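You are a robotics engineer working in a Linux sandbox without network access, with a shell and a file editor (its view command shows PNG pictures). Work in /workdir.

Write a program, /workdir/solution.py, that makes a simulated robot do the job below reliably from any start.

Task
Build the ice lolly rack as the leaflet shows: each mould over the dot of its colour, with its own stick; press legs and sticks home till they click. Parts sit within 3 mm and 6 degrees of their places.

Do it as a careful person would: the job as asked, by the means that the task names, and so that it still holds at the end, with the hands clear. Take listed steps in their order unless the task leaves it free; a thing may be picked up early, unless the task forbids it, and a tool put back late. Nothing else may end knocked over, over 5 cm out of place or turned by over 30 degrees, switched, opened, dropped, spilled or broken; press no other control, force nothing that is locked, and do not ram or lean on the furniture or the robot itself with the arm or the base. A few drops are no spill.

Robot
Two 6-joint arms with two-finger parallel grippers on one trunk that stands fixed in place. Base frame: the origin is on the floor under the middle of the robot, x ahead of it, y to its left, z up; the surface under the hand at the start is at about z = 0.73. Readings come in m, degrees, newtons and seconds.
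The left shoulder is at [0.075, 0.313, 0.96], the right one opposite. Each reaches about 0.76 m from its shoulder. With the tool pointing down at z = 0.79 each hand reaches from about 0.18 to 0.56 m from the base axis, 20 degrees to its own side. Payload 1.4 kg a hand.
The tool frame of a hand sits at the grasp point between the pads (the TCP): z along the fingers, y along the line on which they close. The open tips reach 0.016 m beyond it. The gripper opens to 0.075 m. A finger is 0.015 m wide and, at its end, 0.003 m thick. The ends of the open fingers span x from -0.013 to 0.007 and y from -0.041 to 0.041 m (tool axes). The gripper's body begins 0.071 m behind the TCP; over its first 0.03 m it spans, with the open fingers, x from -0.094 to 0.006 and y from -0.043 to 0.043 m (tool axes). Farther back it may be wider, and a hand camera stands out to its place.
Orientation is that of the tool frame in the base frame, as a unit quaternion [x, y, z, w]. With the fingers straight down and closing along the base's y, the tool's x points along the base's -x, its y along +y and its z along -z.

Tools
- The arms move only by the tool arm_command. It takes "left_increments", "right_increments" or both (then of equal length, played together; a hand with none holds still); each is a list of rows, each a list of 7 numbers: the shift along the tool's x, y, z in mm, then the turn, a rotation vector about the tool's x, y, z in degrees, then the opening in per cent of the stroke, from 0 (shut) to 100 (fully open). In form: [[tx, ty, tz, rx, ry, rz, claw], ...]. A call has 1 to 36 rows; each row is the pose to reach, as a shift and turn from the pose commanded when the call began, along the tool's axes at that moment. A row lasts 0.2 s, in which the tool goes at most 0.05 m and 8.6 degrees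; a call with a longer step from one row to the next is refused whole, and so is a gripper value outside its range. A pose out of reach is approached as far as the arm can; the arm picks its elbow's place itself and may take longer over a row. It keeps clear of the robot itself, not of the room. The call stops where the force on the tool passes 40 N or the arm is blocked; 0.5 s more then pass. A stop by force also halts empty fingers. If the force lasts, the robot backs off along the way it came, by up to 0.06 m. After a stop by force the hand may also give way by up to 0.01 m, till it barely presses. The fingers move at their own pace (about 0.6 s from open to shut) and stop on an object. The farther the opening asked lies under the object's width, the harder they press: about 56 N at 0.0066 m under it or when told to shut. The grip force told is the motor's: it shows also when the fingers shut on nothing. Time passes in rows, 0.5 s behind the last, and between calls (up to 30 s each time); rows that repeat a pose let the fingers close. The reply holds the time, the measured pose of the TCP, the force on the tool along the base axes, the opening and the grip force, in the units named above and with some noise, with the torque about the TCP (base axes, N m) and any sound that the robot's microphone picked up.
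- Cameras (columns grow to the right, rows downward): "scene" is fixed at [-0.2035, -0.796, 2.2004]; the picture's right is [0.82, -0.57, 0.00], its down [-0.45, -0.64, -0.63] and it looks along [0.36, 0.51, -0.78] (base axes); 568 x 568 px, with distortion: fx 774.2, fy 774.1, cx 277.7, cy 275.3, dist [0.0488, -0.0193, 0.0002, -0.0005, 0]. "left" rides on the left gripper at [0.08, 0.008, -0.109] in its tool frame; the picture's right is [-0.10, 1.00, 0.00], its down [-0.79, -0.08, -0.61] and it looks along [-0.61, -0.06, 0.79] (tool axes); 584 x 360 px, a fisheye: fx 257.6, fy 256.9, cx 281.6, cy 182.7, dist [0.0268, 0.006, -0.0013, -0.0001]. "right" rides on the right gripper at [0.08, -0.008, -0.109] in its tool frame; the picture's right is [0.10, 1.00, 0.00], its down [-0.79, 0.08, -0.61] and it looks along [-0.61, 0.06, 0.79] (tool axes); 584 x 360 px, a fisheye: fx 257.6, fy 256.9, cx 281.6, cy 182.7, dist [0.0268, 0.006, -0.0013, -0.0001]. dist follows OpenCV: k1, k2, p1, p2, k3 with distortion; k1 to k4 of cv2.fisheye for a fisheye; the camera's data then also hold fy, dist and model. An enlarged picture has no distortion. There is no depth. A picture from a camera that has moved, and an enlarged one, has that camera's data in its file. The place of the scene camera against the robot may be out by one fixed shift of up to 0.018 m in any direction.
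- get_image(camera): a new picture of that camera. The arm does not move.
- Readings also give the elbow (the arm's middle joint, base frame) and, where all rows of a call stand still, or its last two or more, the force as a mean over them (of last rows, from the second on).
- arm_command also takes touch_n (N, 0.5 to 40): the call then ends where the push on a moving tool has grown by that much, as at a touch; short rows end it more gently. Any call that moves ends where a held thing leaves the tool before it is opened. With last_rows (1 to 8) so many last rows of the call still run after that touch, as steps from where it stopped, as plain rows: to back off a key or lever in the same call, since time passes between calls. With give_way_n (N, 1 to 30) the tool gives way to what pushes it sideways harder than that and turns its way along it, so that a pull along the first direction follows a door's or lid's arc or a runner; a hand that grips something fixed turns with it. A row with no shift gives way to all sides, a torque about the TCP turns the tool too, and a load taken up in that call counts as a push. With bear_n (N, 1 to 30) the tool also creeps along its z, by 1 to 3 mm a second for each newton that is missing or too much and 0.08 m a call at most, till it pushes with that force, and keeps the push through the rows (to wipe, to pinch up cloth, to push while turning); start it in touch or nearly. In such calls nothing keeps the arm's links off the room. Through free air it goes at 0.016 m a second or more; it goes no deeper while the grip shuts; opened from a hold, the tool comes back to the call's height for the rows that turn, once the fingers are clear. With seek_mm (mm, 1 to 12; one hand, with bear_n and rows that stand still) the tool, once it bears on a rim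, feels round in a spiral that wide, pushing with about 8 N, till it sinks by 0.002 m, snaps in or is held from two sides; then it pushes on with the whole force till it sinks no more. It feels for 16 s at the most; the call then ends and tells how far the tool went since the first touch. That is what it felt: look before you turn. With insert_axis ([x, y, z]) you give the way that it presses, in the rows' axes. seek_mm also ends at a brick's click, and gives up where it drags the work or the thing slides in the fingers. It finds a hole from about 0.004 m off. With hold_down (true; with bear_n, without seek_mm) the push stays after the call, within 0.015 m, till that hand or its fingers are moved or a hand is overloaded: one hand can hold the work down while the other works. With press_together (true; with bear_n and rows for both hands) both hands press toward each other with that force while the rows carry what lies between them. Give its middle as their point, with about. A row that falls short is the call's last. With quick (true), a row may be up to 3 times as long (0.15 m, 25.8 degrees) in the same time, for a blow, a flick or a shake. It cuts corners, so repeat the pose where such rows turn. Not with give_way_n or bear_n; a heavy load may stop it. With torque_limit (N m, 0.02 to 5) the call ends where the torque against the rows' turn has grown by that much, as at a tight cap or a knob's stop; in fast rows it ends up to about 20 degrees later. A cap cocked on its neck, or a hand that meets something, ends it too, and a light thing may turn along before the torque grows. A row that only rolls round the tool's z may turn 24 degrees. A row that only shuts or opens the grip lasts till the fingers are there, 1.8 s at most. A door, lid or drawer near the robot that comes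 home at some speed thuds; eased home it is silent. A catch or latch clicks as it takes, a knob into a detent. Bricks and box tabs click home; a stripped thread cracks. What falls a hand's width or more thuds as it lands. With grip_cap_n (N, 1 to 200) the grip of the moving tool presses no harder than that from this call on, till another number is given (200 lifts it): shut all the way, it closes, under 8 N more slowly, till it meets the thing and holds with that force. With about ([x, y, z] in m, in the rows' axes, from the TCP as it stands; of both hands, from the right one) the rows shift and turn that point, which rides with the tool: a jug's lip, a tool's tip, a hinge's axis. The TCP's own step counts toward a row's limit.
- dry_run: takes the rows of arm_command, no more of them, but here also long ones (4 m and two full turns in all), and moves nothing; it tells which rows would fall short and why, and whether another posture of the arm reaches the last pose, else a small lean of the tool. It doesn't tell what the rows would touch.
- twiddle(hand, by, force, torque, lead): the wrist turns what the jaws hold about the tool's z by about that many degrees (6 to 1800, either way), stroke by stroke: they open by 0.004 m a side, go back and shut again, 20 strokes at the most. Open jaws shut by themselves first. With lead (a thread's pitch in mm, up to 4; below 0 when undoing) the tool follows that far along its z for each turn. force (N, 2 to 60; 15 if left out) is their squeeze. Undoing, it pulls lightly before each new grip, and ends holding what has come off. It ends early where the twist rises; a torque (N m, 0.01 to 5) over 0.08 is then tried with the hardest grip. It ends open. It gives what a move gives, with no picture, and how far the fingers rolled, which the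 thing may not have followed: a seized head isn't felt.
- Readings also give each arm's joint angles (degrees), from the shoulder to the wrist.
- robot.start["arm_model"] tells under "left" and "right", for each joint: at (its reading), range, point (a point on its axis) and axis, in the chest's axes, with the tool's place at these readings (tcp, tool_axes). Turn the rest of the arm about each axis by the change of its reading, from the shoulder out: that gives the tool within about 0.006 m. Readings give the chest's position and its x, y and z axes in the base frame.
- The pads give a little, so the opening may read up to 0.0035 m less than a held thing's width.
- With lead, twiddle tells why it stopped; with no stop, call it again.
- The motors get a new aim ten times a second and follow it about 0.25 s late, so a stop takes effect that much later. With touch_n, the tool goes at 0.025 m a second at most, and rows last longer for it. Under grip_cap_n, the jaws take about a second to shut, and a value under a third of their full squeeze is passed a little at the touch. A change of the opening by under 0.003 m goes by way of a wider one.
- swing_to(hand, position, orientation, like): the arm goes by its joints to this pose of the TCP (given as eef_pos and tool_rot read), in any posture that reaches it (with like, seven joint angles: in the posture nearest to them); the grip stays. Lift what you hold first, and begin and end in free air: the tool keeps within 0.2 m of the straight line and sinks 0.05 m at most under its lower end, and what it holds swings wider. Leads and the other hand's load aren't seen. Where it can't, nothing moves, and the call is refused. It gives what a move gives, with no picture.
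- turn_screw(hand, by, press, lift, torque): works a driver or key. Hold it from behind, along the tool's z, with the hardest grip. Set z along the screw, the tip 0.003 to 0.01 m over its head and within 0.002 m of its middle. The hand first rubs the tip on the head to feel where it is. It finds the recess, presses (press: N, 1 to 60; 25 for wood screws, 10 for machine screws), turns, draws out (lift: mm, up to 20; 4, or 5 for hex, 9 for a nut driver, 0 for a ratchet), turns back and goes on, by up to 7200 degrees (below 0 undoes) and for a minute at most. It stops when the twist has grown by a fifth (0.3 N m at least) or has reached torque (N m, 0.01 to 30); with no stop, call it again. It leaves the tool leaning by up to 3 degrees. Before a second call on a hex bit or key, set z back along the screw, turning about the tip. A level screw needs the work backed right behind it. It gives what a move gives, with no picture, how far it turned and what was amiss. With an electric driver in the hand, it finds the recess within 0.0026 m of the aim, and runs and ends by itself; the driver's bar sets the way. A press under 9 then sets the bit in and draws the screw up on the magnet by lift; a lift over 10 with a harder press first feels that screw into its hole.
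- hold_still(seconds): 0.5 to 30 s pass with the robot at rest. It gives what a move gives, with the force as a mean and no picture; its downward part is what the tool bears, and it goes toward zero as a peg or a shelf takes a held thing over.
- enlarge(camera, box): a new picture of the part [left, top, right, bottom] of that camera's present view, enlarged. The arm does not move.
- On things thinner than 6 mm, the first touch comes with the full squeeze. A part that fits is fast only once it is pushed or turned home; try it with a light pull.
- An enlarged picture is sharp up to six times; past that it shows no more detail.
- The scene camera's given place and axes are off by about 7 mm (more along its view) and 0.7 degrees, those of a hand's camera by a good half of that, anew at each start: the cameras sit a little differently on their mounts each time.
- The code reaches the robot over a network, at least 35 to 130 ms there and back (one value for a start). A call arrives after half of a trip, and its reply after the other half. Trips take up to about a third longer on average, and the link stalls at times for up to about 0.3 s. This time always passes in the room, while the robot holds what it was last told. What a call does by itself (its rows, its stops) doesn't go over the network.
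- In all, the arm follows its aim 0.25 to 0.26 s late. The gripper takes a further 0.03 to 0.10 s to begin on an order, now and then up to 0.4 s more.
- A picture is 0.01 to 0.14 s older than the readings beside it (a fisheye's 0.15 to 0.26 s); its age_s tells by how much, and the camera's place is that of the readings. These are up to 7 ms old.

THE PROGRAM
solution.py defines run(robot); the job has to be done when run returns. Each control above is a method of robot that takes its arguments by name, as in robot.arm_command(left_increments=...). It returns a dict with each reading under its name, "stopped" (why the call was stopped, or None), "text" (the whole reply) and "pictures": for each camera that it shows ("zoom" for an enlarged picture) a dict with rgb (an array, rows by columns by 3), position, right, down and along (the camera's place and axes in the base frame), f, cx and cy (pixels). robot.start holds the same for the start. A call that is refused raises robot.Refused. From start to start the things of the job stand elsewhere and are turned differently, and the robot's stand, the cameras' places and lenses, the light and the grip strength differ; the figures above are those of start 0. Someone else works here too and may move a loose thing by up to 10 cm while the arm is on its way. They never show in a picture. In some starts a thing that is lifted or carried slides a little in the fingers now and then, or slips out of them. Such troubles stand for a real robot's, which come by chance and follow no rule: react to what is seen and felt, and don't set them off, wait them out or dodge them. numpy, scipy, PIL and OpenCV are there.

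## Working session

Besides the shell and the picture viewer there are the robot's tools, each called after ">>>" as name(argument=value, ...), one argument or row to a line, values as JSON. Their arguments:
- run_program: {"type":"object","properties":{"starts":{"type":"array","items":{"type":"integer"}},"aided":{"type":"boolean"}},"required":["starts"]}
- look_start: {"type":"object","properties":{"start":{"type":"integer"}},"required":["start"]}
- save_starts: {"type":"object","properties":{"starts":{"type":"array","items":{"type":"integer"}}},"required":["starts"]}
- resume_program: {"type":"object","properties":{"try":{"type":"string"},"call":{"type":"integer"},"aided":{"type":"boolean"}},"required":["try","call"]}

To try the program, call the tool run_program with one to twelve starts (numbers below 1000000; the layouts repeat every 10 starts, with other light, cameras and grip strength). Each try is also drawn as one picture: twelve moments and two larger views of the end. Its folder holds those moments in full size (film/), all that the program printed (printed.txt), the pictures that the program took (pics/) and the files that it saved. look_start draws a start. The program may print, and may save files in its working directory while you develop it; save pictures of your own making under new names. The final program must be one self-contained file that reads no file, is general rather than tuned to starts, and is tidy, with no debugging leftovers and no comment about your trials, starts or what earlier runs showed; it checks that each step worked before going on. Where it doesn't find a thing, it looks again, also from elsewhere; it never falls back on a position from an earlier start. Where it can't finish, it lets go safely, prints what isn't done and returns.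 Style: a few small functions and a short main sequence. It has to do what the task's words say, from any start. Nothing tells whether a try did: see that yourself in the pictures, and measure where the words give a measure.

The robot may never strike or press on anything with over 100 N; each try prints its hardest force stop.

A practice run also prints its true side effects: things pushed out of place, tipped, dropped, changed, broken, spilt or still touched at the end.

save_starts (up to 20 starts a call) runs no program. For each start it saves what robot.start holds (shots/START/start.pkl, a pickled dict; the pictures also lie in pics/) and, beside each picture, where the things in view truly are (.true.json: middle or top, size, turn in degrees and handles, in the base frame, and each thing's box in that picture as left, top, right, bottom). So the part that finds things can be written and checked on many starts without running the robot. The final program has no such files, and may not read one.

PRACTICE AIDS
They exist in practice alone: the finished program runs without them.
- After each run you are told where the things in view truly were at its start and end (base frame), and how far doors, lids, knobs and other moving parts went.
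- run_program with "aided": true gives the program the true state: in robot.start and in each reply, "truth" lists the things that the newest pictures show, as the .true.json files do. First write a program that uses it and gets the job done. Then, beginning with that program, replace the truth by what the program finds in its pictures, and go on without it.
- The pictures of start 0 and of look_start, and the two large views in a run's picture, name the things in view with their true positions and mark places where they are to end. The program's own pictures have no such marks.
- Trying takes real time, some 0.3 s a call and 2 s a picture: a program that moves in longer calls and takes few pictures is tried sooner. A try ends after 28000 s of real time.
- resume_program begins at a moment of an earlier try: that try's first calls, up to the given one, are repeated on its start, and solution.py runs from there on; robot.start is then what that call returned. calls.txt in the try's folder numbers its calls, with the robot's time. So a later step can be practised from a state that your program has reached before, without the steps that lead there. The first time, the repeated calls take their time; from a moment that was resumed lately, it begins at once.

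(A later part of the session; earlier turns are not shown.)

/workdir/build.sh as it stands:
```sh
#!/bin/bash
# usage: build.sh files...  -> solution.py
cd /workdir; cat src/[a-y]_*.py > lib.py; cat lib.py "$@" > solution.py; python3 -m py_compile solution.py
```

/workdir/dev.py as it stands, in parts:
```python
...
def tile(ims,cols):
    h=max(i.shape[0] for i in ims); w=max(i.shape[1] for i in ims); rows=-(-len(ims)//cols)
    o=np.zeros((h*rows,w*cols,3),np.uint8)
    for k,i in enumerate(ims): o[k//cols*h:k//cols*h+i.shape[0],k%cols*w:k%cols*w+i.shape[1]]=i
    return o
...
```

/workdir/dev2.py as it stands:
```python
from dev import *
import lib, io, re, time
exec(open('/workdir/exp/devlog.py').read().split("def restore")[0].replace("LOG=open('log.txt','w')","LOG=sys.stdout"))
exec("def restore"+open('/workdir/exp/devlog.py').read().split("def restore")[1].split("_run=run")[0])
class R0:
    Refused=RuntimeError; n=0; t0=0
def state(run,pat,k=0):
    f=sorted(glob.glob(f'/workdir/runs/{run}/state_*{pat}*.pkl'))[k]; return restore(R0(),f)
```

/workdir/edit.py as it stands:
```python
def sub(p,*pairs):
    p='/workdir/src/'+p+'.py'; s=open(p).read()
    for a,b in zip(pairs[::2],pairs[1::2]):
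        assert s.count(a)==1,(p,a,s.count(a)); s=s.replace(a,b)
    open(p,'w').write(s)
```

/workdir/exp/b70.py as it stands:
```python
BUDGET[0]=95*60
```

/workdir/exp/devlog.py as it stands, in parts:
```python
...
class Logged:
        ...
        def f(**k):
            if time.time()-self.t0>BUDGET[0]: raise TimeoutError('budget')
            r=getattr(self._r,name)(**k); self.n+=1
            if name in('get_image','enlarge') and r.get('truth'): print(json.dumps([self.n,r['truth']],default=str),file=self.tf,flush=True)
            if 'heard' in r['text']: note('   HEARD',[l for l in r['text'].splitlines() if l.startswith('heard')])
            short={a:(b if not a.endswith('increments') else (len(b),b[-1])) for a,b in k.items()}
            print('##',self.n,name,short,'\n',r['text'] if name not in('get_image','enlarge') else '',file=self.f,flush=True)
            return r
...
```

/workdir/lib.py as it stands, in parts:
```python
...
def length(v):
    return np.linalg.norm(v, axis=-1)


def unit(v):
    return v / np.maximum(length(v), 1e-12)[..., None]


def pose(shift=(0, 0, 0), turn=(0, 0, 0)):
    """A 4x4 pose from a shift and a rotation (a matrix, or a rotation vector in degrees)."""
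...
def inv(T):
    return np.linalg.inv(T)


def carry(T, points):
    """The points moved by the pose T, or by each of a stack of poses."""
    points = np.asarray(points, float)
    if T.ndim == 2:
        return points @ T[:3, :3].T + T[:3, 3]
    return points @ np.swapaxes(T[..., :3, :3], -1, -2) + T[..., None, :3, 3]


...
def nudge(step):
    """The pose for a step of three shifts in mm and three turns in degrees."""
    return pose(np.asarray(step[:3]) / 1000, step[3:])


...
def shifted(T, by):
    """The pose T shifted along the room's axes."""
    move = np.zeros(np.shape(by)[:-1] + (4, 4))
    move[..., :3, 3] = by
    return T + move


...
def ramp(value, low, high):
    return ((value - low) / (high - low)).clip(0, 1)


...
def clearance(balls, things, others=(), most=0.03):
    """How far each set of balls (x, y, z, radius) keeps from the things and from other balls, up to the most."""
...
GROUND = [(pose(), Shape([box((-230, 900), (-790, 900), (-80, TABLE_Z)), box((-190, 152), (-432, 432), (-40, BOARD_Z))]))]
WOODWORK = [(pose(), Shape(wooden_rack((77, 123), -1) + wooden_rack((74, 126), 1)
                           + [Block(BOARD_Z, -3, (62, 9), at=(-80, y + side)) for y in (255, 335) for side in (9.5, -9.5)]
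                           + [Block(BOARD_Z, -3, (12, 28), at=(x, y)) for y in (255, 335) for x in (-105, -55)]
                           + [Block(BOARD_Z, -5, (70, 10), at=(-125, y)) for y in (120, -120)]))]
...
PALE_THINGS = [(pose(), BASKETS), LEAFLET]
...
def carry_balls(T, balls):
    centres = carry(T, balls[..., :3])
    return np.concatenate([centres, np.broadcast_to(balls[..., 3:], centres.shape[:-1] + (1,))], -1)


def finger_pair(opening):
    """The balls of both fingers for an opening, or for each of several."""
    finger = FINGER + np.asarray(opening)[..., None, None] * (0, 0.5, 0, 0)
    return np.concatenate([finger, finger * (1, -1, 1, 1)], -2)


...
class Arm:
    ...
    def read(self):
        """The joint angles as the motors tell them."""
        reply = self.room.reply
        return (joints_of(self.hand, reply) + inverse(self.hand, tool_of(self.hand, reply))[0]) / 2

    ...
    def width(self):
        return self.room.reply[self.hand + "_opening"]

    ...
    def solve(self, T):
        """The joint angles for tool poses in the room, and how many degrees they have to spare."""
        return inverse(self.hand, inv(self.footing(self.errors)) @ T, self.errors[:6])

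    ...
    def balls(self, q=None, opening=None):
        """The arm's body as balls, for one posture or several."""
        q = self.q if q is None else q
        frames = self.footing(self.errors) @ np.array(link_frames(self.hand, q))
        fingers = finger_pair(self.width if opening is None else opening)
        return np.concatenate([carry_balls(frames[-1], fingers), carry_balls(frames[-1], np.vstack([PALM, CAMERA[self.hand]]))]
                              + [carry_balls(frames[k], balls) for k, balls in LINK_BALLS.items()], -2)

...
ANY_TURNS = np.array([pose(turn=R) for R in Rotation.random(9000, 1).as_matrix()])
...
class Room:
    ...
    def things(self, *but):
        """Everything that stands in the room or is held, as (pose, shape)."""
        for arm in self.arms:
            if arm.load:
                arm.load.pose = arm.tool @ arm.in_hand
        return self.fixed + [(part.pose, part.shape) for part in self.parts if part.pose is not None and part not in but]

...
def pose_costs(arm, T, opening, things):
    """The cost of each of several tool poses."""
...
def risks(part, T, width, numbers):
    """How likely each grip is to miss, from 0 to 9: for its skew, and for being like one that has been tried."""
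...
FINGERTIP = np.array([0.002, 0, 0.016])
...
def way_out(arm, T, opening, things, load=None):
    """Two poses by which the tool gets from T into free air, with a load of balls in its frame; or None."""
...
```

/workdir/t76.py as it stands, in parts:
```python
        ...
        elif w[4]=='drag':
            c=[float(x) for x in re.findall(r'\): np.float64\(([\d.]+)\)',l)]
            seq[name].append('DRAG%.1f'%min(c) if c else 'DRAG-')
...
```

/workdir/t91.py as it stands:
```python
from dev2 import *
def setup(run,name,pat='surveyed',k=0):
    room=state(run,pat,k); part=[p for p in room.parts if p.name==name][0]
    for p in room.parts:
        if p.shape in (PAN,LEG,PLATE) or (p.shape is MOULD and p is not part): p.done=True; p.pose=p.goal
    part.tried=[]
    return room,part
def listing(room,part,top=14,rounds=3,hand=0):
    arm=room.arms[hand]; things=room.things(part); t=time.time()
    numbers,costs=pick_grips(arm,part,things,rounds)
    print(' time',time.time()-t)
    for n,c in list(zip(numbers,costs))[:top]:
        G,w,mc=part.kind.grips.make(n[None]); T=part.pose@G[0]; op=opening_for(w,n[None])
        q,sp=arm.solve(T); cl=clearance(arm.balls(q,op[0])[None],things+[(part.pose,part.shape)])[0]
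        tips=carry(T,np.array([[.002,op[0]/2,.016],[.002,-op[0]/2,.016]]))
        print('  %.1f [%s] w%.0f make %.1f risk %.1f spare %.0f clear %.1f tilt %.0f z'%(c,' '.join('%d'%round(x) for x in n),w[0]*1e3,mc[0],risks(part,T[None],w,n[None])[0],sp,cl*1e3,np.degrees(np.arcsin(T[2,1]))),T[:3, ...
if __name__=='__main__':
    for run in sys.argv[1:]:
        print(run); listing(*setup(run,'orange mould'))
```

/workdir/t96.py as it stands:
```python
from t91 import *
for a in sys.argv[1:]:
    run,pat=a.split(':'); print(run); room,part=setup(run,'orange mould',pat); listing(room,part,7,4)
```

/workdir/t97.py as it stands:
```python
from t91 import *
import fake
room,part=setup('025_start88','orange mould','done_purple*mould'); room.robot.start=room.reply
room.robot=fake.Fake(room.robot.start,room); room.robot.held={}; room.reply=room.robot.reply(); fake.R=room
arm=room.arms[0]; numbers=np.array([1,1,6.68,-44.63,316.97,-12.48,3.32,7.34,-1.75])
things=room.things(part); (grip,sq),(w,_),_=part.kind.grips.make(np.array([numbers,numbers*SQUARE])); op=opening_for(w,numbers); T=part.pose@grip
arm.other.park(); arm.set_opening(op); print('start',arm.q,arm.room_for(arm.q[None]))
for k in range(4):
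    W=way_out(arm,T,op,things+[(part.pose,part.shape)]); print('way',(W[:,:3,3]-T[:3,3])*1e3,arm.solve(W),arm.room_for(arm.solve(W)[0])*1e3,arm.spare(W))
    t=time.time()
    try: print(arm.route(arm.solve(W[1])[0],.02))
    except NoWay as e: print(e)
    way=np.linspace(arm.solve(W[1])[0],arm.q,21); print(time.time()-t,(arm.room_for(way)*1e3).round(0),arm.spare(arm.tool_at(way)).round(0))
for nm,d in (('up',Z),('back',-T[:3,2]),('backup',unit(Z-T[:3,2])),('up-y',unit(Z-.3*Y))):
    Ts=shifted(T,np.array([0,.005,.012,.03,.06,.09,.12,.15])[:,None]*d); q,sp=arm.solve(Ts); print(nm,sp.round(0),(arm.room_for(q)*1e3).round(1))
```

```bash
cd /workdir; python3 - <<'EOF'
s=open('t97.py').read()
a=s.index('for k in range(4)'); b=s.index('for nm,d in')
s=s[:a]+'''print(way_out(arm,T,op,things+[(part.pose,part.shape)]) is None, way_out(arm,T,w,things,carry_balls(inv(grip),part.shape.balls)) is None, T[:3,3]*1e3,T[:3,2])
def where(Ts):
    q,sp=arm.solve(Ts); B=arm.balls(q,op); print('   spare',sp.round(0))
    for nm,th in [('ground',GROUND),('wood',WOODWORK),('pale',PALE_THINGS),('self',[(part.pose,part.shape)])]: print('   ',nm,(clearance(B,th)*1e3).round(1))
for nm,d in (('up',Z),('back',-T[:3,2]),('backup',unit(Z-T[:3,2])),('up-y',unit(Z-.3*Y)),('up+x',unit(Z+[.3,0,0])),('up-x',unit(Z-[.3,0,0]))):
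    print(nm); where(shifted(T,np.array([0,.005,.012,.02,.03,.045,.06,.09,.12])[:,None]*d))
'''
open('t97.py','w').write(s)
EOF
OMP_NUM_THREADS=1 python3 t97.py
```

```text
start [-65.74  53.73  82.21 -20.45 -64.93 -23.31] [0.03]
True True [208.79 444.82  -4.62] [ 0.68  0.4  -0.61]
up
   spare [20. 20. 20. 21. 21. 20. 19. 16. 11.]
    ground [ 2.5  7.5 14.5 22.5 30.  30.  30.  30.  30. ]
    wood [  2.5  -1.3  -5.1  -7.7  -9.3 -11.2  -2.3  27.5  30. ]
    pale [ 3.8  3.8  4.3  5.1  4.6  6.5 14.9 30.  30. ]
    self [ 2.5  4.2  8.6 11.5 18.5 30.  30.  30.  30. ]
back
   spare [20. 23. 27. 31. 35. 41. 46. 55. 62.]
    ground [ 2.5  5.5  9.8 14.7 20.8 30.  30.  30.  30. ]
    wood [ 2.5 -0.9 -5.7 -7.8 -1.7  7.   9.2  6.9 11.1]
    pale [ 3.8  5.8  8.1 11.1 14.5 19.6 24.9 30.  30. ]
    self [ 2.5  2.8  4.8  7.6 14.5 27.5 30.  30.  30. ]
backup
   spare [20. 22. 24. 27. 30. 33. 36. 41. 45.]
    ground [ 2.5  6.9 13.2 20.4 29.4 30.  30.  30.  30. ]
    wood [  2.5  -0.8  -7.1 -10.7  -1.7   5.9  11.6  30.   30. ]
    pale [ 3.8  5.   6.6  8.1  8.7 10.9 17.4 30.  30. ]
    self [ 2.5  3.6  7.6 13.8 20.4 30.  30.  30.  30. ]
up-y
   spare [20. 20. 21. 21. 21. 20. 20. 17. 11.]
    ground [ 2.5  7.2 14.  21.6 30.  30.  30.  30.  30. ]
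    wood [  2.5  -1.1  -5.1  -6.9  -8.5 -11.2  -4.1  23.7  30. ]
    pale [ 3.8  5.3  7.3 10.1 12.3 15.5 23.4 30.  30. ]
    self [ 2.5  2.9  6.7 13.  22.1 30.  30.  30.  30. ]
up+x
   spare [ 20.  19.  17.  15.  11.   4. -12. -21. -31.]
    ground [ 2.5  7.2 14.  21.6 30.  30.  30.  30.  30. ]
    wood [  2.5  -0.1  -1.7  -6.5 -11.2 -19.4  -5.2  22.1  30. ]
    pale [ 3.8  3.8  4.8  5.1  6.6 13.5 22.1 30.  30. ]
    self [ 2.5  3.7  7.6 12.  18.1 29.3 30.  30.  30. ]
up-x
   spare [20. 22. 23. 25. 27. 30. 33. 36. 38.]
    ground [ 2.5  7.2 14.  21.6 30.  30.  30.  30.  30. ]
    wood [ 2.5 -1.1 -7.8 -9.5 -2.7  1.7  8.1 30.  30. ]
    pale [ 3.8  3.8  3.9  4.1  2.8  1.6 12.2 30.  30. ]
    self [ 2.5  4.6  7.9 10.6 17.1 29.4 30.  30.  30. ]
```

```bash
cd /workdir; cat > /tmp/e4.py <<'EOF'
from edit import sub
sub('i_plan',
'''def pick_grips(arm, part, things, rounds=1):''',
'''def exit_costs(arm, T, opening, things):
    """The cost of each tool pose for having no plain way out, neither up nor back along the fingers."""
    lack = np.full(len(T), 99.0)
    for way in (Z + 0 * T[:, :3, 2], -T[:, :3, 2], unit(Z - T[:, :3, 2])):
        k = np.flatnonzero(lack > 0)
        lack[k] = np.minimum(lack[k], np.max([pose_costs(arm, shifted(T[k], far * way[k]), opening[k], things) - 10
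                                              for far in (0.012, 0.03)], 0))
    return 2 * (lack > 0) + 4 * ramp(lack, 0, 10)


def pick_grips(arm, part, things, rounds=1):''',
'''        cost += risks(part, T[keep], width[keep], tried[keep]) * ramp(cost, 10, 0)
''','''        able = cost < 10
        cost[able] += exit_costs(arm, T[keep[able]], opening[able], things) * ramp(cost[able], 10, 0)
        cost += risks(part, T[keep], width[keep], tried[keep]) * ramp(cost, 10, 0)
''')
EOF
PYTHONPATH=. python3 /tmp/e4.py; ./build.sh exp/devlog.py exp/b70.py; export OMP_NUM_THREADS=1; python3 t96.py 029_start103:surveyed 026_start93:surveyed 025_start83:surveyed > /tmp/a.txt 2>&1 & python3 t96.py '029_start108:done_purple*mould' '025_start88:done_purple*mould' '024_start78:done_purple*mould' > /tmp/b.txt 2>&1; wait; cat /tmp/a.txt /tmp/b.txt
```

```text
029_start103
 time 4.024474620819092
  4.5 [1 0 9 13 210 15 -1 -1 7] w38 make 1.7 risk 2.1 spare 38 clear 2.0 tilt -6 z [ 0.31  0.75 -0.59] tips [17. 22.]
  4.8 [1 0 10 10 211 16 -2 -1 7] w38 make 1.8 risk 2.8 spare 39 clear 2.3 tilt -7 z [ 0.32  0.74 -0.59] tips [17. 24.]
  5.0 [1 0 7 12 216 14 -2 -1 7] w38 make 1.5 risk 1.9 spare 43 clear 1.1 tilt -7 z [ 0.28  0.7  -0.66] tips [14. 19.]
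  5.4 [1 1 9 15 240 -13 4 8 0] w38 make 2.3 risk 1.8 spare 14 clear 1.3 tilt 6 z [ 0.21  0.38 -0.9 ] tips [22. 17.]
  5.4 [1 0 11 12 226 13 -5 -1 9] w38 make 2.2 risk 2.2 spare 44 clear 1.4 tilt -9 z [ 0.24  0.59 -0.77] tips [16. 24.]
  5.4 [1 1 9 14 238 -14 2 8 -1] w38 make 2.3 risk 1.8 spare 16 clear 1.3 tilt 7 z [ 0.22  0.41 -0.88] tips [22. 16.]
  6.0 [1 1 7 13 249 -15 7 8 -1] w38 make 1.8 risk 3.5 spare 9 clear 1.5 tilt 9 z [ 0.22  0.23 -0.95] tips [20. 13.]
026_start93
 time 4.205591201782227
  3.2 [1 0 7 14 231 11 -3 -1 6] w38 make 1.3 risk 1.2 spare 43 clear 2.4 tilt -12 z [ 0.26  0.53 -0.81] tips [11. 21.]
  3.3 [1 0 8 11 212 13 0 -2 5] w38 make 1.2 risk 1.5 spare 37 clear 2.7 tilt -8 z [ 0.31  0.75 -0.58] tips [14. 22.]
  3.4 [1 0 10 11 211 13 0 -2 5] w38 make 1.4 risk 1.5 spare 37 clear 2.6 tilt -8 z [ 0.31  0.76 -0.57] tips [16. 23.]
  3.4 [1 1 6 12 244 -12 1 5 -2] w38 make 1.1 risk 1.4 spare 17 clear 2.2 tilt 12 z [ 0.26  0.33 -0.91] tips [20.  9.]
  3.4 [1 0 6 15 233 11 -6 0 6] w38 make 1.3 risk 1.4 spare 41 clear 2.4 tilt -13 z [ 0.25  0.5  -0.83] tips [ 9. 20.]
  3.5 [1 1 10 12 246 -12 1 6 -2] w38 make 1.4 risk 1.3 spare 18 clear 2.4 tilt 12 z [ 0.25  0.29 -0.93] tips [24. 13.]
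  3.5 [1 1 5 13 251 -12 1 6 -1] w38 make 1.2 risk 1.4 spare 17 clear 2.2 tilt 13 z [ 0.25  0.21 -0.95] tips [19.  8.]
025_start83
 time 4.29442572593689
  3.9 [1 0 10 12 222 14 -3 0 7] w38 make 1.5 risk 1.9 spare 45 clear 2.5 tilt -12 z [ 0.3   0.63 -0.71] tips [15. 25.]
  4.1 [1 0 5 11 220 15 0 0 6] w38 make 1.3 risk 2.0 spare 47 clear 2.0 tilt -10 z [ 0.32  0.65 -0.69] tips [11. 20.]
  4.1 [1 0 8 13 232 14 -2 -1 7] w38 make 1.5 risk 1.7 spare 46 clear 1.9 tilt -12 z [ 0.28  0.5  -0.82] tips [12. 23.]
  4.1 [1 0 9 13 211 14 -1 -4 6] w38 make 1.6 risk 1.8 spare 37 clear 2.1 tilt -9 z [ 0.31  0.75 -0.58] tips [16. 24.]
  4.1 [1 0 10 11 212 14 0 0 6] w38 make 1.7 risk 1.9 spare 38 clear 2.3 tilt -8 z [ 0.32  0.75 -0.58] tips [18. 25.]
  4.2 [1 1 8 11 238 -13 2 7 0] w38 make 1.4 risk 1.7 spare 17 clear 1.7 tilt 11 z [ 0.27  0.42 -0.87] tips [23. 14.]
  4.3 [1 1 8 11 232 -14 3 7 -2] w38 make 1.5 risk 1.8 spare 17 clear 1.7 tilt 9 z [ 0.28  0.51 -0.81] tips [24. 15.]
029_start108
 time 3.8431789875030518
  7.7 [1 1 8 -54 315 -17 -4 7 -1] w34 make 2.7 risk 2.5 spare 17 clear 2.5 tilt 9 z [ 0.63  0.46 -0.62] tips [ 4. -4.]
  8.1 [1 1 4 -56 313 -17 -8 8 4] w34 make 2.2 risk 2.9 spare 15 clear 1.3 tilt 6 z [ 0.61  0.46 -0.65] tips [-2. -6.]
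  8.1 [1 1 9 -51 315 -17 0 9 -2] w34 make 2.8 risk 2.4 spare 13 clear 2.0 tilt 11 z [ 0.63  0.46 -0.63] tips [ 5. -4.]
  8.9 [1 1 11 0 325 -2 20 -3 5] w48 make 4.6 risk 5.5 spare 6 clear 1.8 tilt 19 z [ 0.82  0.25 -0.52] tips [19. -2.]
  9.6 [1 1 10 -11 322 -6 26 -5 3] w38 make 4.7 risk 6.6 spare 6 clear 1.1 tilt 25 z [ 0.78  0.3  -0.55] tips [21. -6.]
  13.0 [1 1 3 -59 312 -17 -10 7 6] w34 make 2.0 risk 3.1 spare 15 clear 0.8 tilt 5 z [ 0.59  0.46 -0.66] tips [-4. -7.]
  13.3 [1 1 9 -39 317 -10 2 8 -4] w36 make 2.2 risk 0.8 spare 17 clear 0.6 tilt 8 z [ 0.7   0.35 -0.62] tips [ 5. -2.]
025_start88
 time 3.7053821086883545
  6.8 [1 1 6 -45 317 -13 3 7 0] w36 make 1.3 risk 1.5 spare 19 clear 2.3 tilt 11 z [ 0.67  0.41 -0.61] tips [ 5. -4.]
  7.2 [1 1 9 -40 317 -12 2 8 -2] w36 make 2.0 risk 1.2 spare 17 clear 1.9 tilt 9 z [ 0.69  0.39 -0.61] tips [8. 0.]
  7.4 [1 1 8 -40 315 -11 2 8 -2] w36 make 2.1 risk 1.0 spare 13 clear 1.6 tilt 9 z [ 0.68  0.37 -0.63] tips [ 7. -1.]
  8.0 [1 1 10 -41 317 -11 2 7 -8] w36 make 3.9 risk 1.1 spare 18 clear 2.3 tilt 9 z [ 0.69  0.38 -0.61] tips [9. 0.]
  8.0 [1 1 8 2 324 -2 18 -8 5] w48 make 3.0 risk 4.7 spare 3 clear 2.1 tilt 17 z [ 0.81  0.25 -0.52] tips [19. -2.]
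  8.3 [1 1 9 1 324 -1 18 -4 6] w48 make 2.8 risk 4.3 spare 7 clear 1.5 tilt 16 z [ 0.82  0.22 -0.53] tips [19.  0.]
  8.6 [1 1 2 -57 310 -17 -11 7 -2] w34 make 1.6 risk 3.2 spare 5 clear 1.0 tilt 4 z [ 0.58  0.45 -0.68] tips [-3. -6.]
024_start78
 time 3.7745401859283447
  7.6 [1 1 7 -50 314 -16 -1 3 1] w34 make 1.4 risk 2.2 spare 17 clear 1.5 tilt 10 z [ 0.64  0.44 -0.63] tips [ 4. -4.]
  8.1 [1 1 9 -50 316 -18 0 3 0] w34 make 2.3 risk 3.0 spare 18 clear 1.5 tilt 11 z [ 0.64  0.47 -0.61] tips [ 7. -3.]
  8.2 [1 1 12 1 324 -1 19 -4 -2] w48 make 4.2 risk 4.9 spare 10 clear 2.1 tilt 16 z [ 0.83  0.22 -0.51] tips [21. -1.]
  10.4 [1 1 9 3 325 -5 20 -4 -1] w48 make 4.2 risk 6.0 spare 2 clear 1.9 tilt 19 z [ 0.81  0.29 -0.5 ] tips [20. -5.]
  12.7 [1 1 4 -57 314 -16 -6 5 -5] w34 make 1.5 risk 2.1 spare 22 clear 0.3 tilt 6 z [ 0.64  0.44 -0.64] tips [-1. -7.]
  13.1 [1 1 1 -55 312 -16 -11 8 -1] w34 make 1.6 risk 2.8 spare 14 clear 0.3 tilt 3 z [ 0.61  0.43 -0.66] tips [-5. -8.]
  13.4 [1 1 3 -59 312 -17 -7 4 -3] w34 make 1.3 risk 2.9 spare 15 clear -0.3 tilt 6 z [ 0.6   0.45 -0.66] tips [-2. -7.]
```

```bash
cd /workdir; cat > t98.py <<'EOF'
from t91 import *
room,part=setup('025_start88','orange mould','done_purple*mould'); arm=room.arms[0]; T0=part.pose; mid=carry(T0,part.shape.middle); things=room.things(part)
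print(mid*1e3)
for th in map(int,sys.argv[1:]):
    print('turn',th)
    for dy in (0,-12,-25,-40,-60):
        s=''
        for dx in (-40,-25,-12,0,12,25):
            part.pose=pose(mid+np.array([dx,dy,0])/1000,(0,0,th))@pose(-mid)@T0
            if clearance(carry_balls(part.pose[None],part.shape.balls),things[1:])[0]<0: s+='      --     '; continue
            n,c=pick_grips(arm,part,things,1); s+=' %4.1f(%3d,%3d)'%(c[0],n[0,3],length(n[0,5:7]))
        print('%4d'%dy,s,flush=True)
EOF
export OMP_NUM_THREADS=1; python3 t98.py 0 -15 > /tmp/a.txt 2>&1 & python3 t98.py 15 -30 > /tmp/b.txt 2>&1; wait; cat /tmp/a.txt /tmp/b.txt
```

```text
[232.77 457.81 -15.9 ]
turn 0
   0  14.0(-34, 11)  6.8(-58, 10) 14.1(-57, 15)  8.4(  0, 18)  8.2(-59, 15) 15.5(-66,  6)
 -12   3.2(-26,  9)  2.8(-41,  1)  3.1(-54,  2)  6.4(-38,  8)  6.2(-54, 10)  5.9(-64,  6)
 -25   1.9(-23,  2)  2.5(-36,  5)  2.9(-51,  1)  4.8(-60,  7)  6.2(-51,  7)  6.2(-63,  4)
 -40   1.9(-23,  2)  3.6(-53,  4)  2.7(-52,  4)  3.6(-62,  4)  6.2(-50,  8)  6.0(-61,  6)
 -60   2.7(-32,  2)  2.9(-36, 10)  2.9(-56,  6)  4.1(-64, 11)  6.2(-42,  7)  6.1(-55,  4)
turn -15
   0  17.9(-25, 17) 15.7(-22, 23)  8.5(  3, 17)  7.3(  2, 15) 14.6( -9, 15)  7.8(-15, 15)
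 -12   4.8(-20, 12)  7.8(-30, 18)  6.1(  4, 13)  6.3(  4, 13) 13.4(-54, 20)  6.9(-40, 13)
 -25   2.6(-24,  6)  2.3(-35,  3)  3.1(-44,  6)  3.8(-54, 11)  3.6(-51, 12)  3.7(-55,  8)
 -40   1.6(-22,  0)  2.0(-16,  8)  1.9(-34,  6)  2.7(-41, 11)  2.4(-54, 11)  4.4(-20, 10)
 -60   1.7(-21,  2)  2.3(-40,  4)  2.5(-55,  0)  2.6(-63,  1)  3.9(-57, 16)  6.5(-58, 13)
[232.77 457.81 -15.9 ]
turn 15
   0   5.3(-58,  3)  7.8(-48, 19)  6.7(-29,  8)  6.8(-49,  4)  6.1(-53,  5)  7.8(-67,  3)
 -12   4.6(-29, 13)  4.1(-49,  8)  5.0(-56, 16)  6.2(-49,  4)  6.2(-49,  7)  7.6(-60, 13)
 -25   3.0(-29,  5)  5.0(-47, 16)  3.9(-54, 13)  6.0(-45,  4)  5.9(-62,  1)  6.9(-61, 12)
 -40   3.9(-25, 11)  5.9(-13,  6)  6.5(-26, 11)  5.8(-38,  9)  6.2(-51,  7)  6.6(-62,  9)
 -60   4.5(-28,  8)  5.5(-46, 17)  5.6(-56, 18)  6.0(-47,  4)  5.9(-52,  8)  7.2(-64,  8)
turn -30
   0  19.3(  7, 24) 18.6( 11, 23) 19.9(  3, 16) 15.4(-10, 25) 15.2(-17, 20) 15.9(-12, 20)
 -12   6.0(-14, 18)  9.0(-26, 24)  6.4(  8, 17)  5.7(  2, 15)  9.2(  5, 22) 14.4(-36, 23)
 -25   4.1(-11, 13)  4.1(-22, 14)  3.7(-32, 13)  4.4(-32, 12)  4.9(-17, 11)  4.5(-26, 15)
 -40   2.0(  4,  3)  2.0(-10,  5)  1.5(-27,  5)  1.8(-29,  5)  2.6(-41,  7)  3.2(-59,  9)
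 -60   2.9(-24,  5)  1.6(-20,  2)  1.3(-23,  1)  1.6(-43,  1)  1.7(-59,  1)  2.1(-55,  1)
```

```bash
cd /workdir; cat > t99.py <<'EOF'
from t91 import *
def strokes(arm, part, way, opening=0.003):
    random, things, along = arm.room.random, arm.room.things(part), unit(way)
    middle, fingers = carry(part.pose, part.shape.middle), finger_pair(opening)
    fingers = fingers[fingers[:, 2] > -0.015]
    turns = np.tile(ANY_TURNS[ANY_TURNS[:, 2, 2] < -0.4], (3, 1, 1))
    points = part.shape.points(part.pose)
    tried = shifted(turns, points[random.integers(len(points), size=len(turns))] - 0.01 * along) @ pose(-FINGERTIP-opening/2*Y)
    poses, costs = tried[:0], np.zeros(0)
    for scale in np.geomspace(2, 0.4, 14):
        tried = tried[arm.solve(tried)[1] > -10]
        if not len(tried): break
        depth = -np.min([clearance(carry_balls(shifted(tried, far * along), fingers), [(part.pose, part.shape)]) for far in (0.006,0.012,0.018)],0)
        aside = np.abs((carry(tried, FINGERTIP+opening/2*Y) - middle) @ np.cross(Z, along))
        cost = 1000 * (0.008 - depth).clip(0) + 100 * aside + pose_costs(arm, tried, opening, arm.room.things())
        cost += np.maximum(*(pose_costs(arm, shifted(tried, share * (way + 0.01 * along)), opening, things) for share in (0.5, 1)))
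        poses, costs = np.vstack([poses, tried]), np.r_[costs, cost]
        order = np.argsort(costs)[:100]
        poses, costs = poses[order], costs[order]
        steps = scale * random.normal(size=(400, 6)) * (2, 2, 2, 4, 4, 4)
        tried = poses[np.minimum(*random.integers(len(poses), size=(2, 400)))] @ np.array([nudge(s) for s in steps])
    if len(costs):
        T=poses[0]; print(way*1e3,opening,'%.1f'%costs[0],'tip',(carry(inv(part.pose),carry(T,FINGERTIP+opening/2*Y))*1e3).round(0),'z',T[:3,2],'y',T[:3,1],'pose',pose_costs(arm,T[None],opening,arm.room.things()),
          'depth',[-round(1e3*clearance(carry_balls(shifted(T[None], far * along), fingers), [(part.pose, part.shape)])[0],1) for far in (0.006,0.012,0.018)],way_out(arm,T,opening,arm.room.things()) is not None,flush=True)
for a in sys.argv[1:]:
    run,pat=a.split(':'); room,part=setup(run,'orange mould',pat); print(run,part.pose[:3,:3].T.round(2).tolist())
    for way in ((-35,0,0),(-25,-25,0),(0,-35,0),(-25,25,0)):
        for op in (0.003,0.04):
            t=time.time(); strokes(room.arms[0],part,np.array(way)/1000,op)
    print(time.time()-t)
EOF
export OMP_NUM_THREADS=1; python3 t99.py 029_start103:surveyed 029_start108:held_red_stick > /tmp/a.txt 2>&1 & python3 t99.py '029_start108:done_purple*mould' '025_start88:done_purple*mould' > /tmp/b.txt 2>&1; wait; sed 's/np.float64//g' /tmp/a.txt /tmp/b.txt
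```

```text
029_start103 [[0.99, -0.12, -0.08], [0.09, 0.09, 0.99], [-0.11, -0.99, 0.1]]
Traceback (most recent call last):
  File "/workdir/t99.py", line 29, in <module>
    t=time.time(); strokes(room.arms[0],part,np.array(way)/1000,op)
                   ~~~~~~~^^^^^^^^^^^^^^^^^^^^^^^^^^^^^^^^^^^^^^^^^
  File "/workdir/t99.py", line 17, in strokes
    poses, costs = np.vstack([poses, tried]), np.r_[costs, cost]
                                              ~~~~~^^^^^^^^^^^^^
ValueError: all the input arrays must have same number of dimensions, but the array at index 0 has 1 dimension(s) and the array at index 1 has 2 dimension(s)
029_start108 [[-0.24, 0.97, 0.01], [-0.07, -0.02, 1.0], [0.97, 0.24, 0.07]]
Traceback (most recent call last):
  File "/workdir/t99.py", line 29, in <module>
    t=time.time(); strokes(room.arms[0],part,np.array(way)/1000,op)
                   ~~~~~~~^^^^^^^^^^^^^^^^^^^^^^^^^^^^^^^^^^^^^^^^^
  File "/workdir/t99.py", line 17, in strokes
    poses, costs = np.vstack([poses, tried]), np.r_[costs, cost]
                                              ~~~~~^^^^^^^^^^^^^
ValueError: all the input arrays must have same number of dimensions, but the array at index 0 has 1 dimension(s) and the array at index 1 has 2 dimension(s)
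```

```bash
cd /workdir; grep -n "^def carry(" -A6 src/a_geom.py; grep -n "^def nudge" -A4 src/a_geom.py; grep -n "^def pose" -A12 src/a_geom.py; sed -i 's/aside = np.abs((carry(tried, FINGERTIP+opening\/2\*Y) - middle)/aside = np.abs(((tried @ pose(FINGERTIP+opening\/2*Y))[:, :3, 3] - middle)/' t99.py; export OMP_NUM_THREADS=1; python3 t99.py 029_start103:surveyed 029_start108:held_red_stick > /tmp/a.txt 2>&1 & python3 t99.py '029_start108:done_purple*mould' '025_start88:done_purple*mould' > /tmp/b.txt 2>&1; wait; sed 's/np.float64//g' /tmp/a.txt /tmp/b.txt
```

```text
43:def carry(T, points):
44-    """The points moved by the pose T, or by each of a stack of poses."""
45-    points = np.asarray(points, float)
46-    if T.ndim == 2:
47-        return points @ T[:3, :3].T + T[:3, 3]
48-    return points @ np.swapaxes(T[..., :3, :3], -1, -2) + T[..., None, :3, 3]
49-
56:def nudge(step):
57-    """The pose for a step of three shifts in mm and three turns in degrees."""
58-    return pose(np.asarray(step[:3]) / 1000, step[3:])
59-
60-
30:def pose(shift=(0, 0, 0), turn=(0, 0, 0)):
31-    """A 4x4 pose from a shift and a rotation (a matrix, or a rotation vector in degrees)."""
32-    T = np.eye(4)
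33-    turn = np.asarray(turn, float)
34-    T[:3, :3] = turn if turn.ndim == 2 else cv2.Rodrigues(np.radians(turn))[0]
35-    T[:3, 3] = shift
36-    return T
37-
38-
39-def inv(T):
40-    return np.linalg.inv(T)
41-
42-
029_start103 [[0.99, -0.12, -0.08], [0.09, 0.09, 0.99], [-0.11, -0.99, 0.1]]
[-35.   0.   0.] 0.003 0.9 tip [ 31.   6. -28.] z [ 0.61  0.08 -0.79] y [-0.79 -0.07 -0.61] pose [0.92] depth [(1.1), (4.9), (8.1)] True
[-35.   0.   0.] 0.04 4.0 tip [29.  8. -7.] z [ 0.75 -0.37 -0.56] y [0.56 0.8  0.23] pose [1.53] depth [(2.3), (5.9), (8.0)] True
[-25. -25.   0.] 0.003 2.2 tip [ 24.   8. -55.] z [ 0.44  0.53 -0.73] y [-0.82 -0.09 -0.56] pose [1.75] depth [(1.5), (4.5), (7.6)] True
[-25. -25.   0.] 0.04 6.0 tip [ -9.  14. -14.] z [ 0.15  0.05 -0.99] y [0.86 0.48 0.15] pose [0.69] depth [(-2.3), (0.2), (2.6)] True
[  0. -35.   0.] 0.003 0.4 tip [ -6.   4. -78.] z [ 0.25  0.12 -0.96] y [-0.96  0.11 -0.24] pose [0.3] depth [(-0.3), (3.0), (8.1)] True
[  0. -35.   0.] 0.04 0.2 tip [ -6.   6. -74.] z [ 0.7  -0.26 -0.67] y [-0.13  0.87 -0.47] pose [0.14] depth [(-1.8), (2.6), (8.0)] True
[-25.  25.   0.] 0.003 1.3 tip [41.  4. 18.] z [ 0.81  0.2  -0.55] y [0.55 0.05 0.83] pose [0.46] depth [(-0.1), (4.0), (8.7)] True
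[-25.  25.   0.] 0.04 0.7 tip [  4.  19. -19.] z [ 0.59  0.16 -0.79] y [0.1  0.96 0.28] pose [0.7] depth [(0.5), (4.2), (8.0)] True
1.845076084136963
029_start108 [[-0.99, -0.1, -0.02], [-0.01, -0.1, 1.0], [-0.1, 0.99, 0.1]]
[-35.   0.   0.] 0.003 11.9 tip [-34.  12. -27.] z [ 0.74  0.43 -0.52] y [-0.65  0.28 -0.7 ] pose [2.84] depth [(-3.7), (-1.2), (1.4)] True
[-35.   0.   0.] 0.04 7.6 tip [-32.  10. -25.] z [ 0.78  0.46 -0.43] y [-0.6   0.35 -0.72] pose [2.59] depth [(0.2), (2.2), (3.9)] True
[-25. -25.   0.] 0.003 9.1 tip [-28.  15.  12.] z [ 0.72  0.52 -0.46] y [-0.68  0.36 -0.64] pose [2.01] depth [(0.2), (2.4), (0.5)] True
[-25. -25.   0.] 0.04 10.7 tip [-26.  14.  -8.] z [ 0.79  0.47 -0.39] y [-0.58  0.4  -0.71] pose [1.95] depth [(-1.1), (-0.2), (-0.8)] True
[  0. -35.   0.] 0.003 9.5 tip [-4. 17. 10.] z [ 0.72  0.48 -0.51] y [-0.69  0.42 -0.58] pose [1.82] depth [(0.7), (-2.2), (-4.1)] True
[  0. -35.   0.] 0.04 12.1 tip [  1.  15. -37.] z [ 0.8   0.42 -0.43] y [-0.57  0.31 -0.76] pose [1.6] depth [(-2.5), (-3.4), (-4.2)] True
[-25.  25.   0.] 0.003 4.6 tip [-25.   6. -68.] z [ 0.76  0.38 -0.53] y [-0.65  0.35 -0.67] pose [2.38] depth [(1.4), (4.3), (7.4)] True
[-25.  25.   0.] 0.04 4.9 tip [-26.   6. -69.] z [ 0.8   0.42 -0.43] y [-0.58  0.36 -0.73] pose [2.31] depth [(1.6), (4.1), (6.7)] True
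0.9363925457000732
029_start108 [[-0.24, 0.97, 0.01], [-0.07, -0.02, 1.0], [0.97, 0.24, 0.07]]
[-35.   0.   0.] 0.003 14.4 tip [  4.  15. -39.] z [ 0.7   0.07 -0.71] y [-0.15  0.99 -0.05] pose [2.28] depth [(-2.9), (-3.5), (-4.2)] True
[-35.   0.   0.] 0.04 9.3 tip [-18.  15.  20.] z [ 0.79  0.5  -0.36] y [-0.57  0.38 -0.72] pose [2.28] depth [(-0.3), (1.0), (2.3)] True
[-25. -25.   0.] 0.003 11.7 tip [ 8. 17. 13.] z [ 0.7   0.54 -0.47] y [-0.69  0.35 -0.64] pose [2.58] depth [(-0.2), (0.6), (-2.9)] True
[-25. -25.   0.] 0.04 11.7 tip [11. 19. 10.] z [ 0.73  0.56 -0.39] y [-0.66  0.43 -0.62] pose [2.49] depth [(0.2), (-1.5), (-4.2)] True
[  0. -35.   0.] 0.003 8.1 tip [ 30.  11. -15.] z [ 0.7   0.32 -0.64] y [0.61 0.22 0.77] pose [2.83] depth [(1.5), (3.8), (3.6)] True
[  0. -35.   0.] 0.04 11.6 tip [ -6.  16. -25.] z [ 0.75  0.48 -0.46] y [-0.65  0.35 -0.68] pose [1.46] depth [(-2.0), (-4.8), (-8.1)] True
[-25.  25.   0.] 0.003 9.4 tip [-31.  16.  12.] z [ 0.8   0.02 -0.6 ] y [0.59 0.16 0.79] pose [1.73] depth [(0.3), (2.3), (0.7)] True
[-25.  25.   0.] 0.04 6.4 tip [-26.   9. -14.] z [ 0.62  0.68 -0.4 ] y [-0.71  0.26 -0.66] pose [1.71] depth [(-0.6), (2.3), (5.2)] True
0.9197509288787842
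025_start88 [[-0.24, 0.97, 0.01], [-0.07, -0.03, 1.0], [0.97, 0.24, 0.07]]
[-35.   0.   0.] 0.003 9.1 tip [-21.  14.  21.] z [ 0.74  0.47 -0.49] y [-0.65  0.28 -0.71] pose [2.06] depth [(-2.3), (0.1), (2.5)] True
[-35.   0.   0.] 0.04 8.4 tip [-21.  13.  23.] z [ 0.77  0.54 -0.34] y [-0.55  0.3  -0.78] pose [1.91] depth [(-1.1), (1.0), (3.1)] True
[-25. -25.   0.] 0.003 9.6 tip [24. 16. 15.] z [ 0.79  0.21 -0.57] y [0.5  0.31 0.81] pose [3.13] depth [(1.1), (2.3), (-1.1)] True
[-25. -25.   0.] 0.04 11.3 tip [ 8. 18. 14.] z [ 0.78  0.5  -0.38] y [-0.6   0.44 -0.66] pose [1.85] depth [(-0.4), (0.2), (-2.7)] True
[  0. -35.   0.] 0.003 11.9 tip [ -9.  17. -24.] z [ 0.8   0.11 -0.58] y [0.53 0.3  0.79] pose [1.49] depth [(-2.0), (-3.5), (-7.4)] True
[  0. -35.   0.] 0.04 11.6 tip [ -4.  16. -25.] z [ 0.73  0.52 -0.44] y [-0.65  0.31 -0.7 ] pose [1.44] depth [(-2.0), (-3.6), (-7.0)] True
[-25.  25.   0.] 0.003 2.7 tip [-31.   6.  -5.] z [ 0.75  0.04 -0.66] y [0.63 0.26 0.73] pose [1.71] depth [(-1.2), (3.6), (8.4)] True
[-25.  25.   0.] 0.04 3.9 tip [-28.   5. -12.] z [ 0.62  0.68 -0.39] y [-0.71  0.27 -0.65] pose [1.8] depth [(0.6), (4.0), (7.1)] True
0.916409969329834
```

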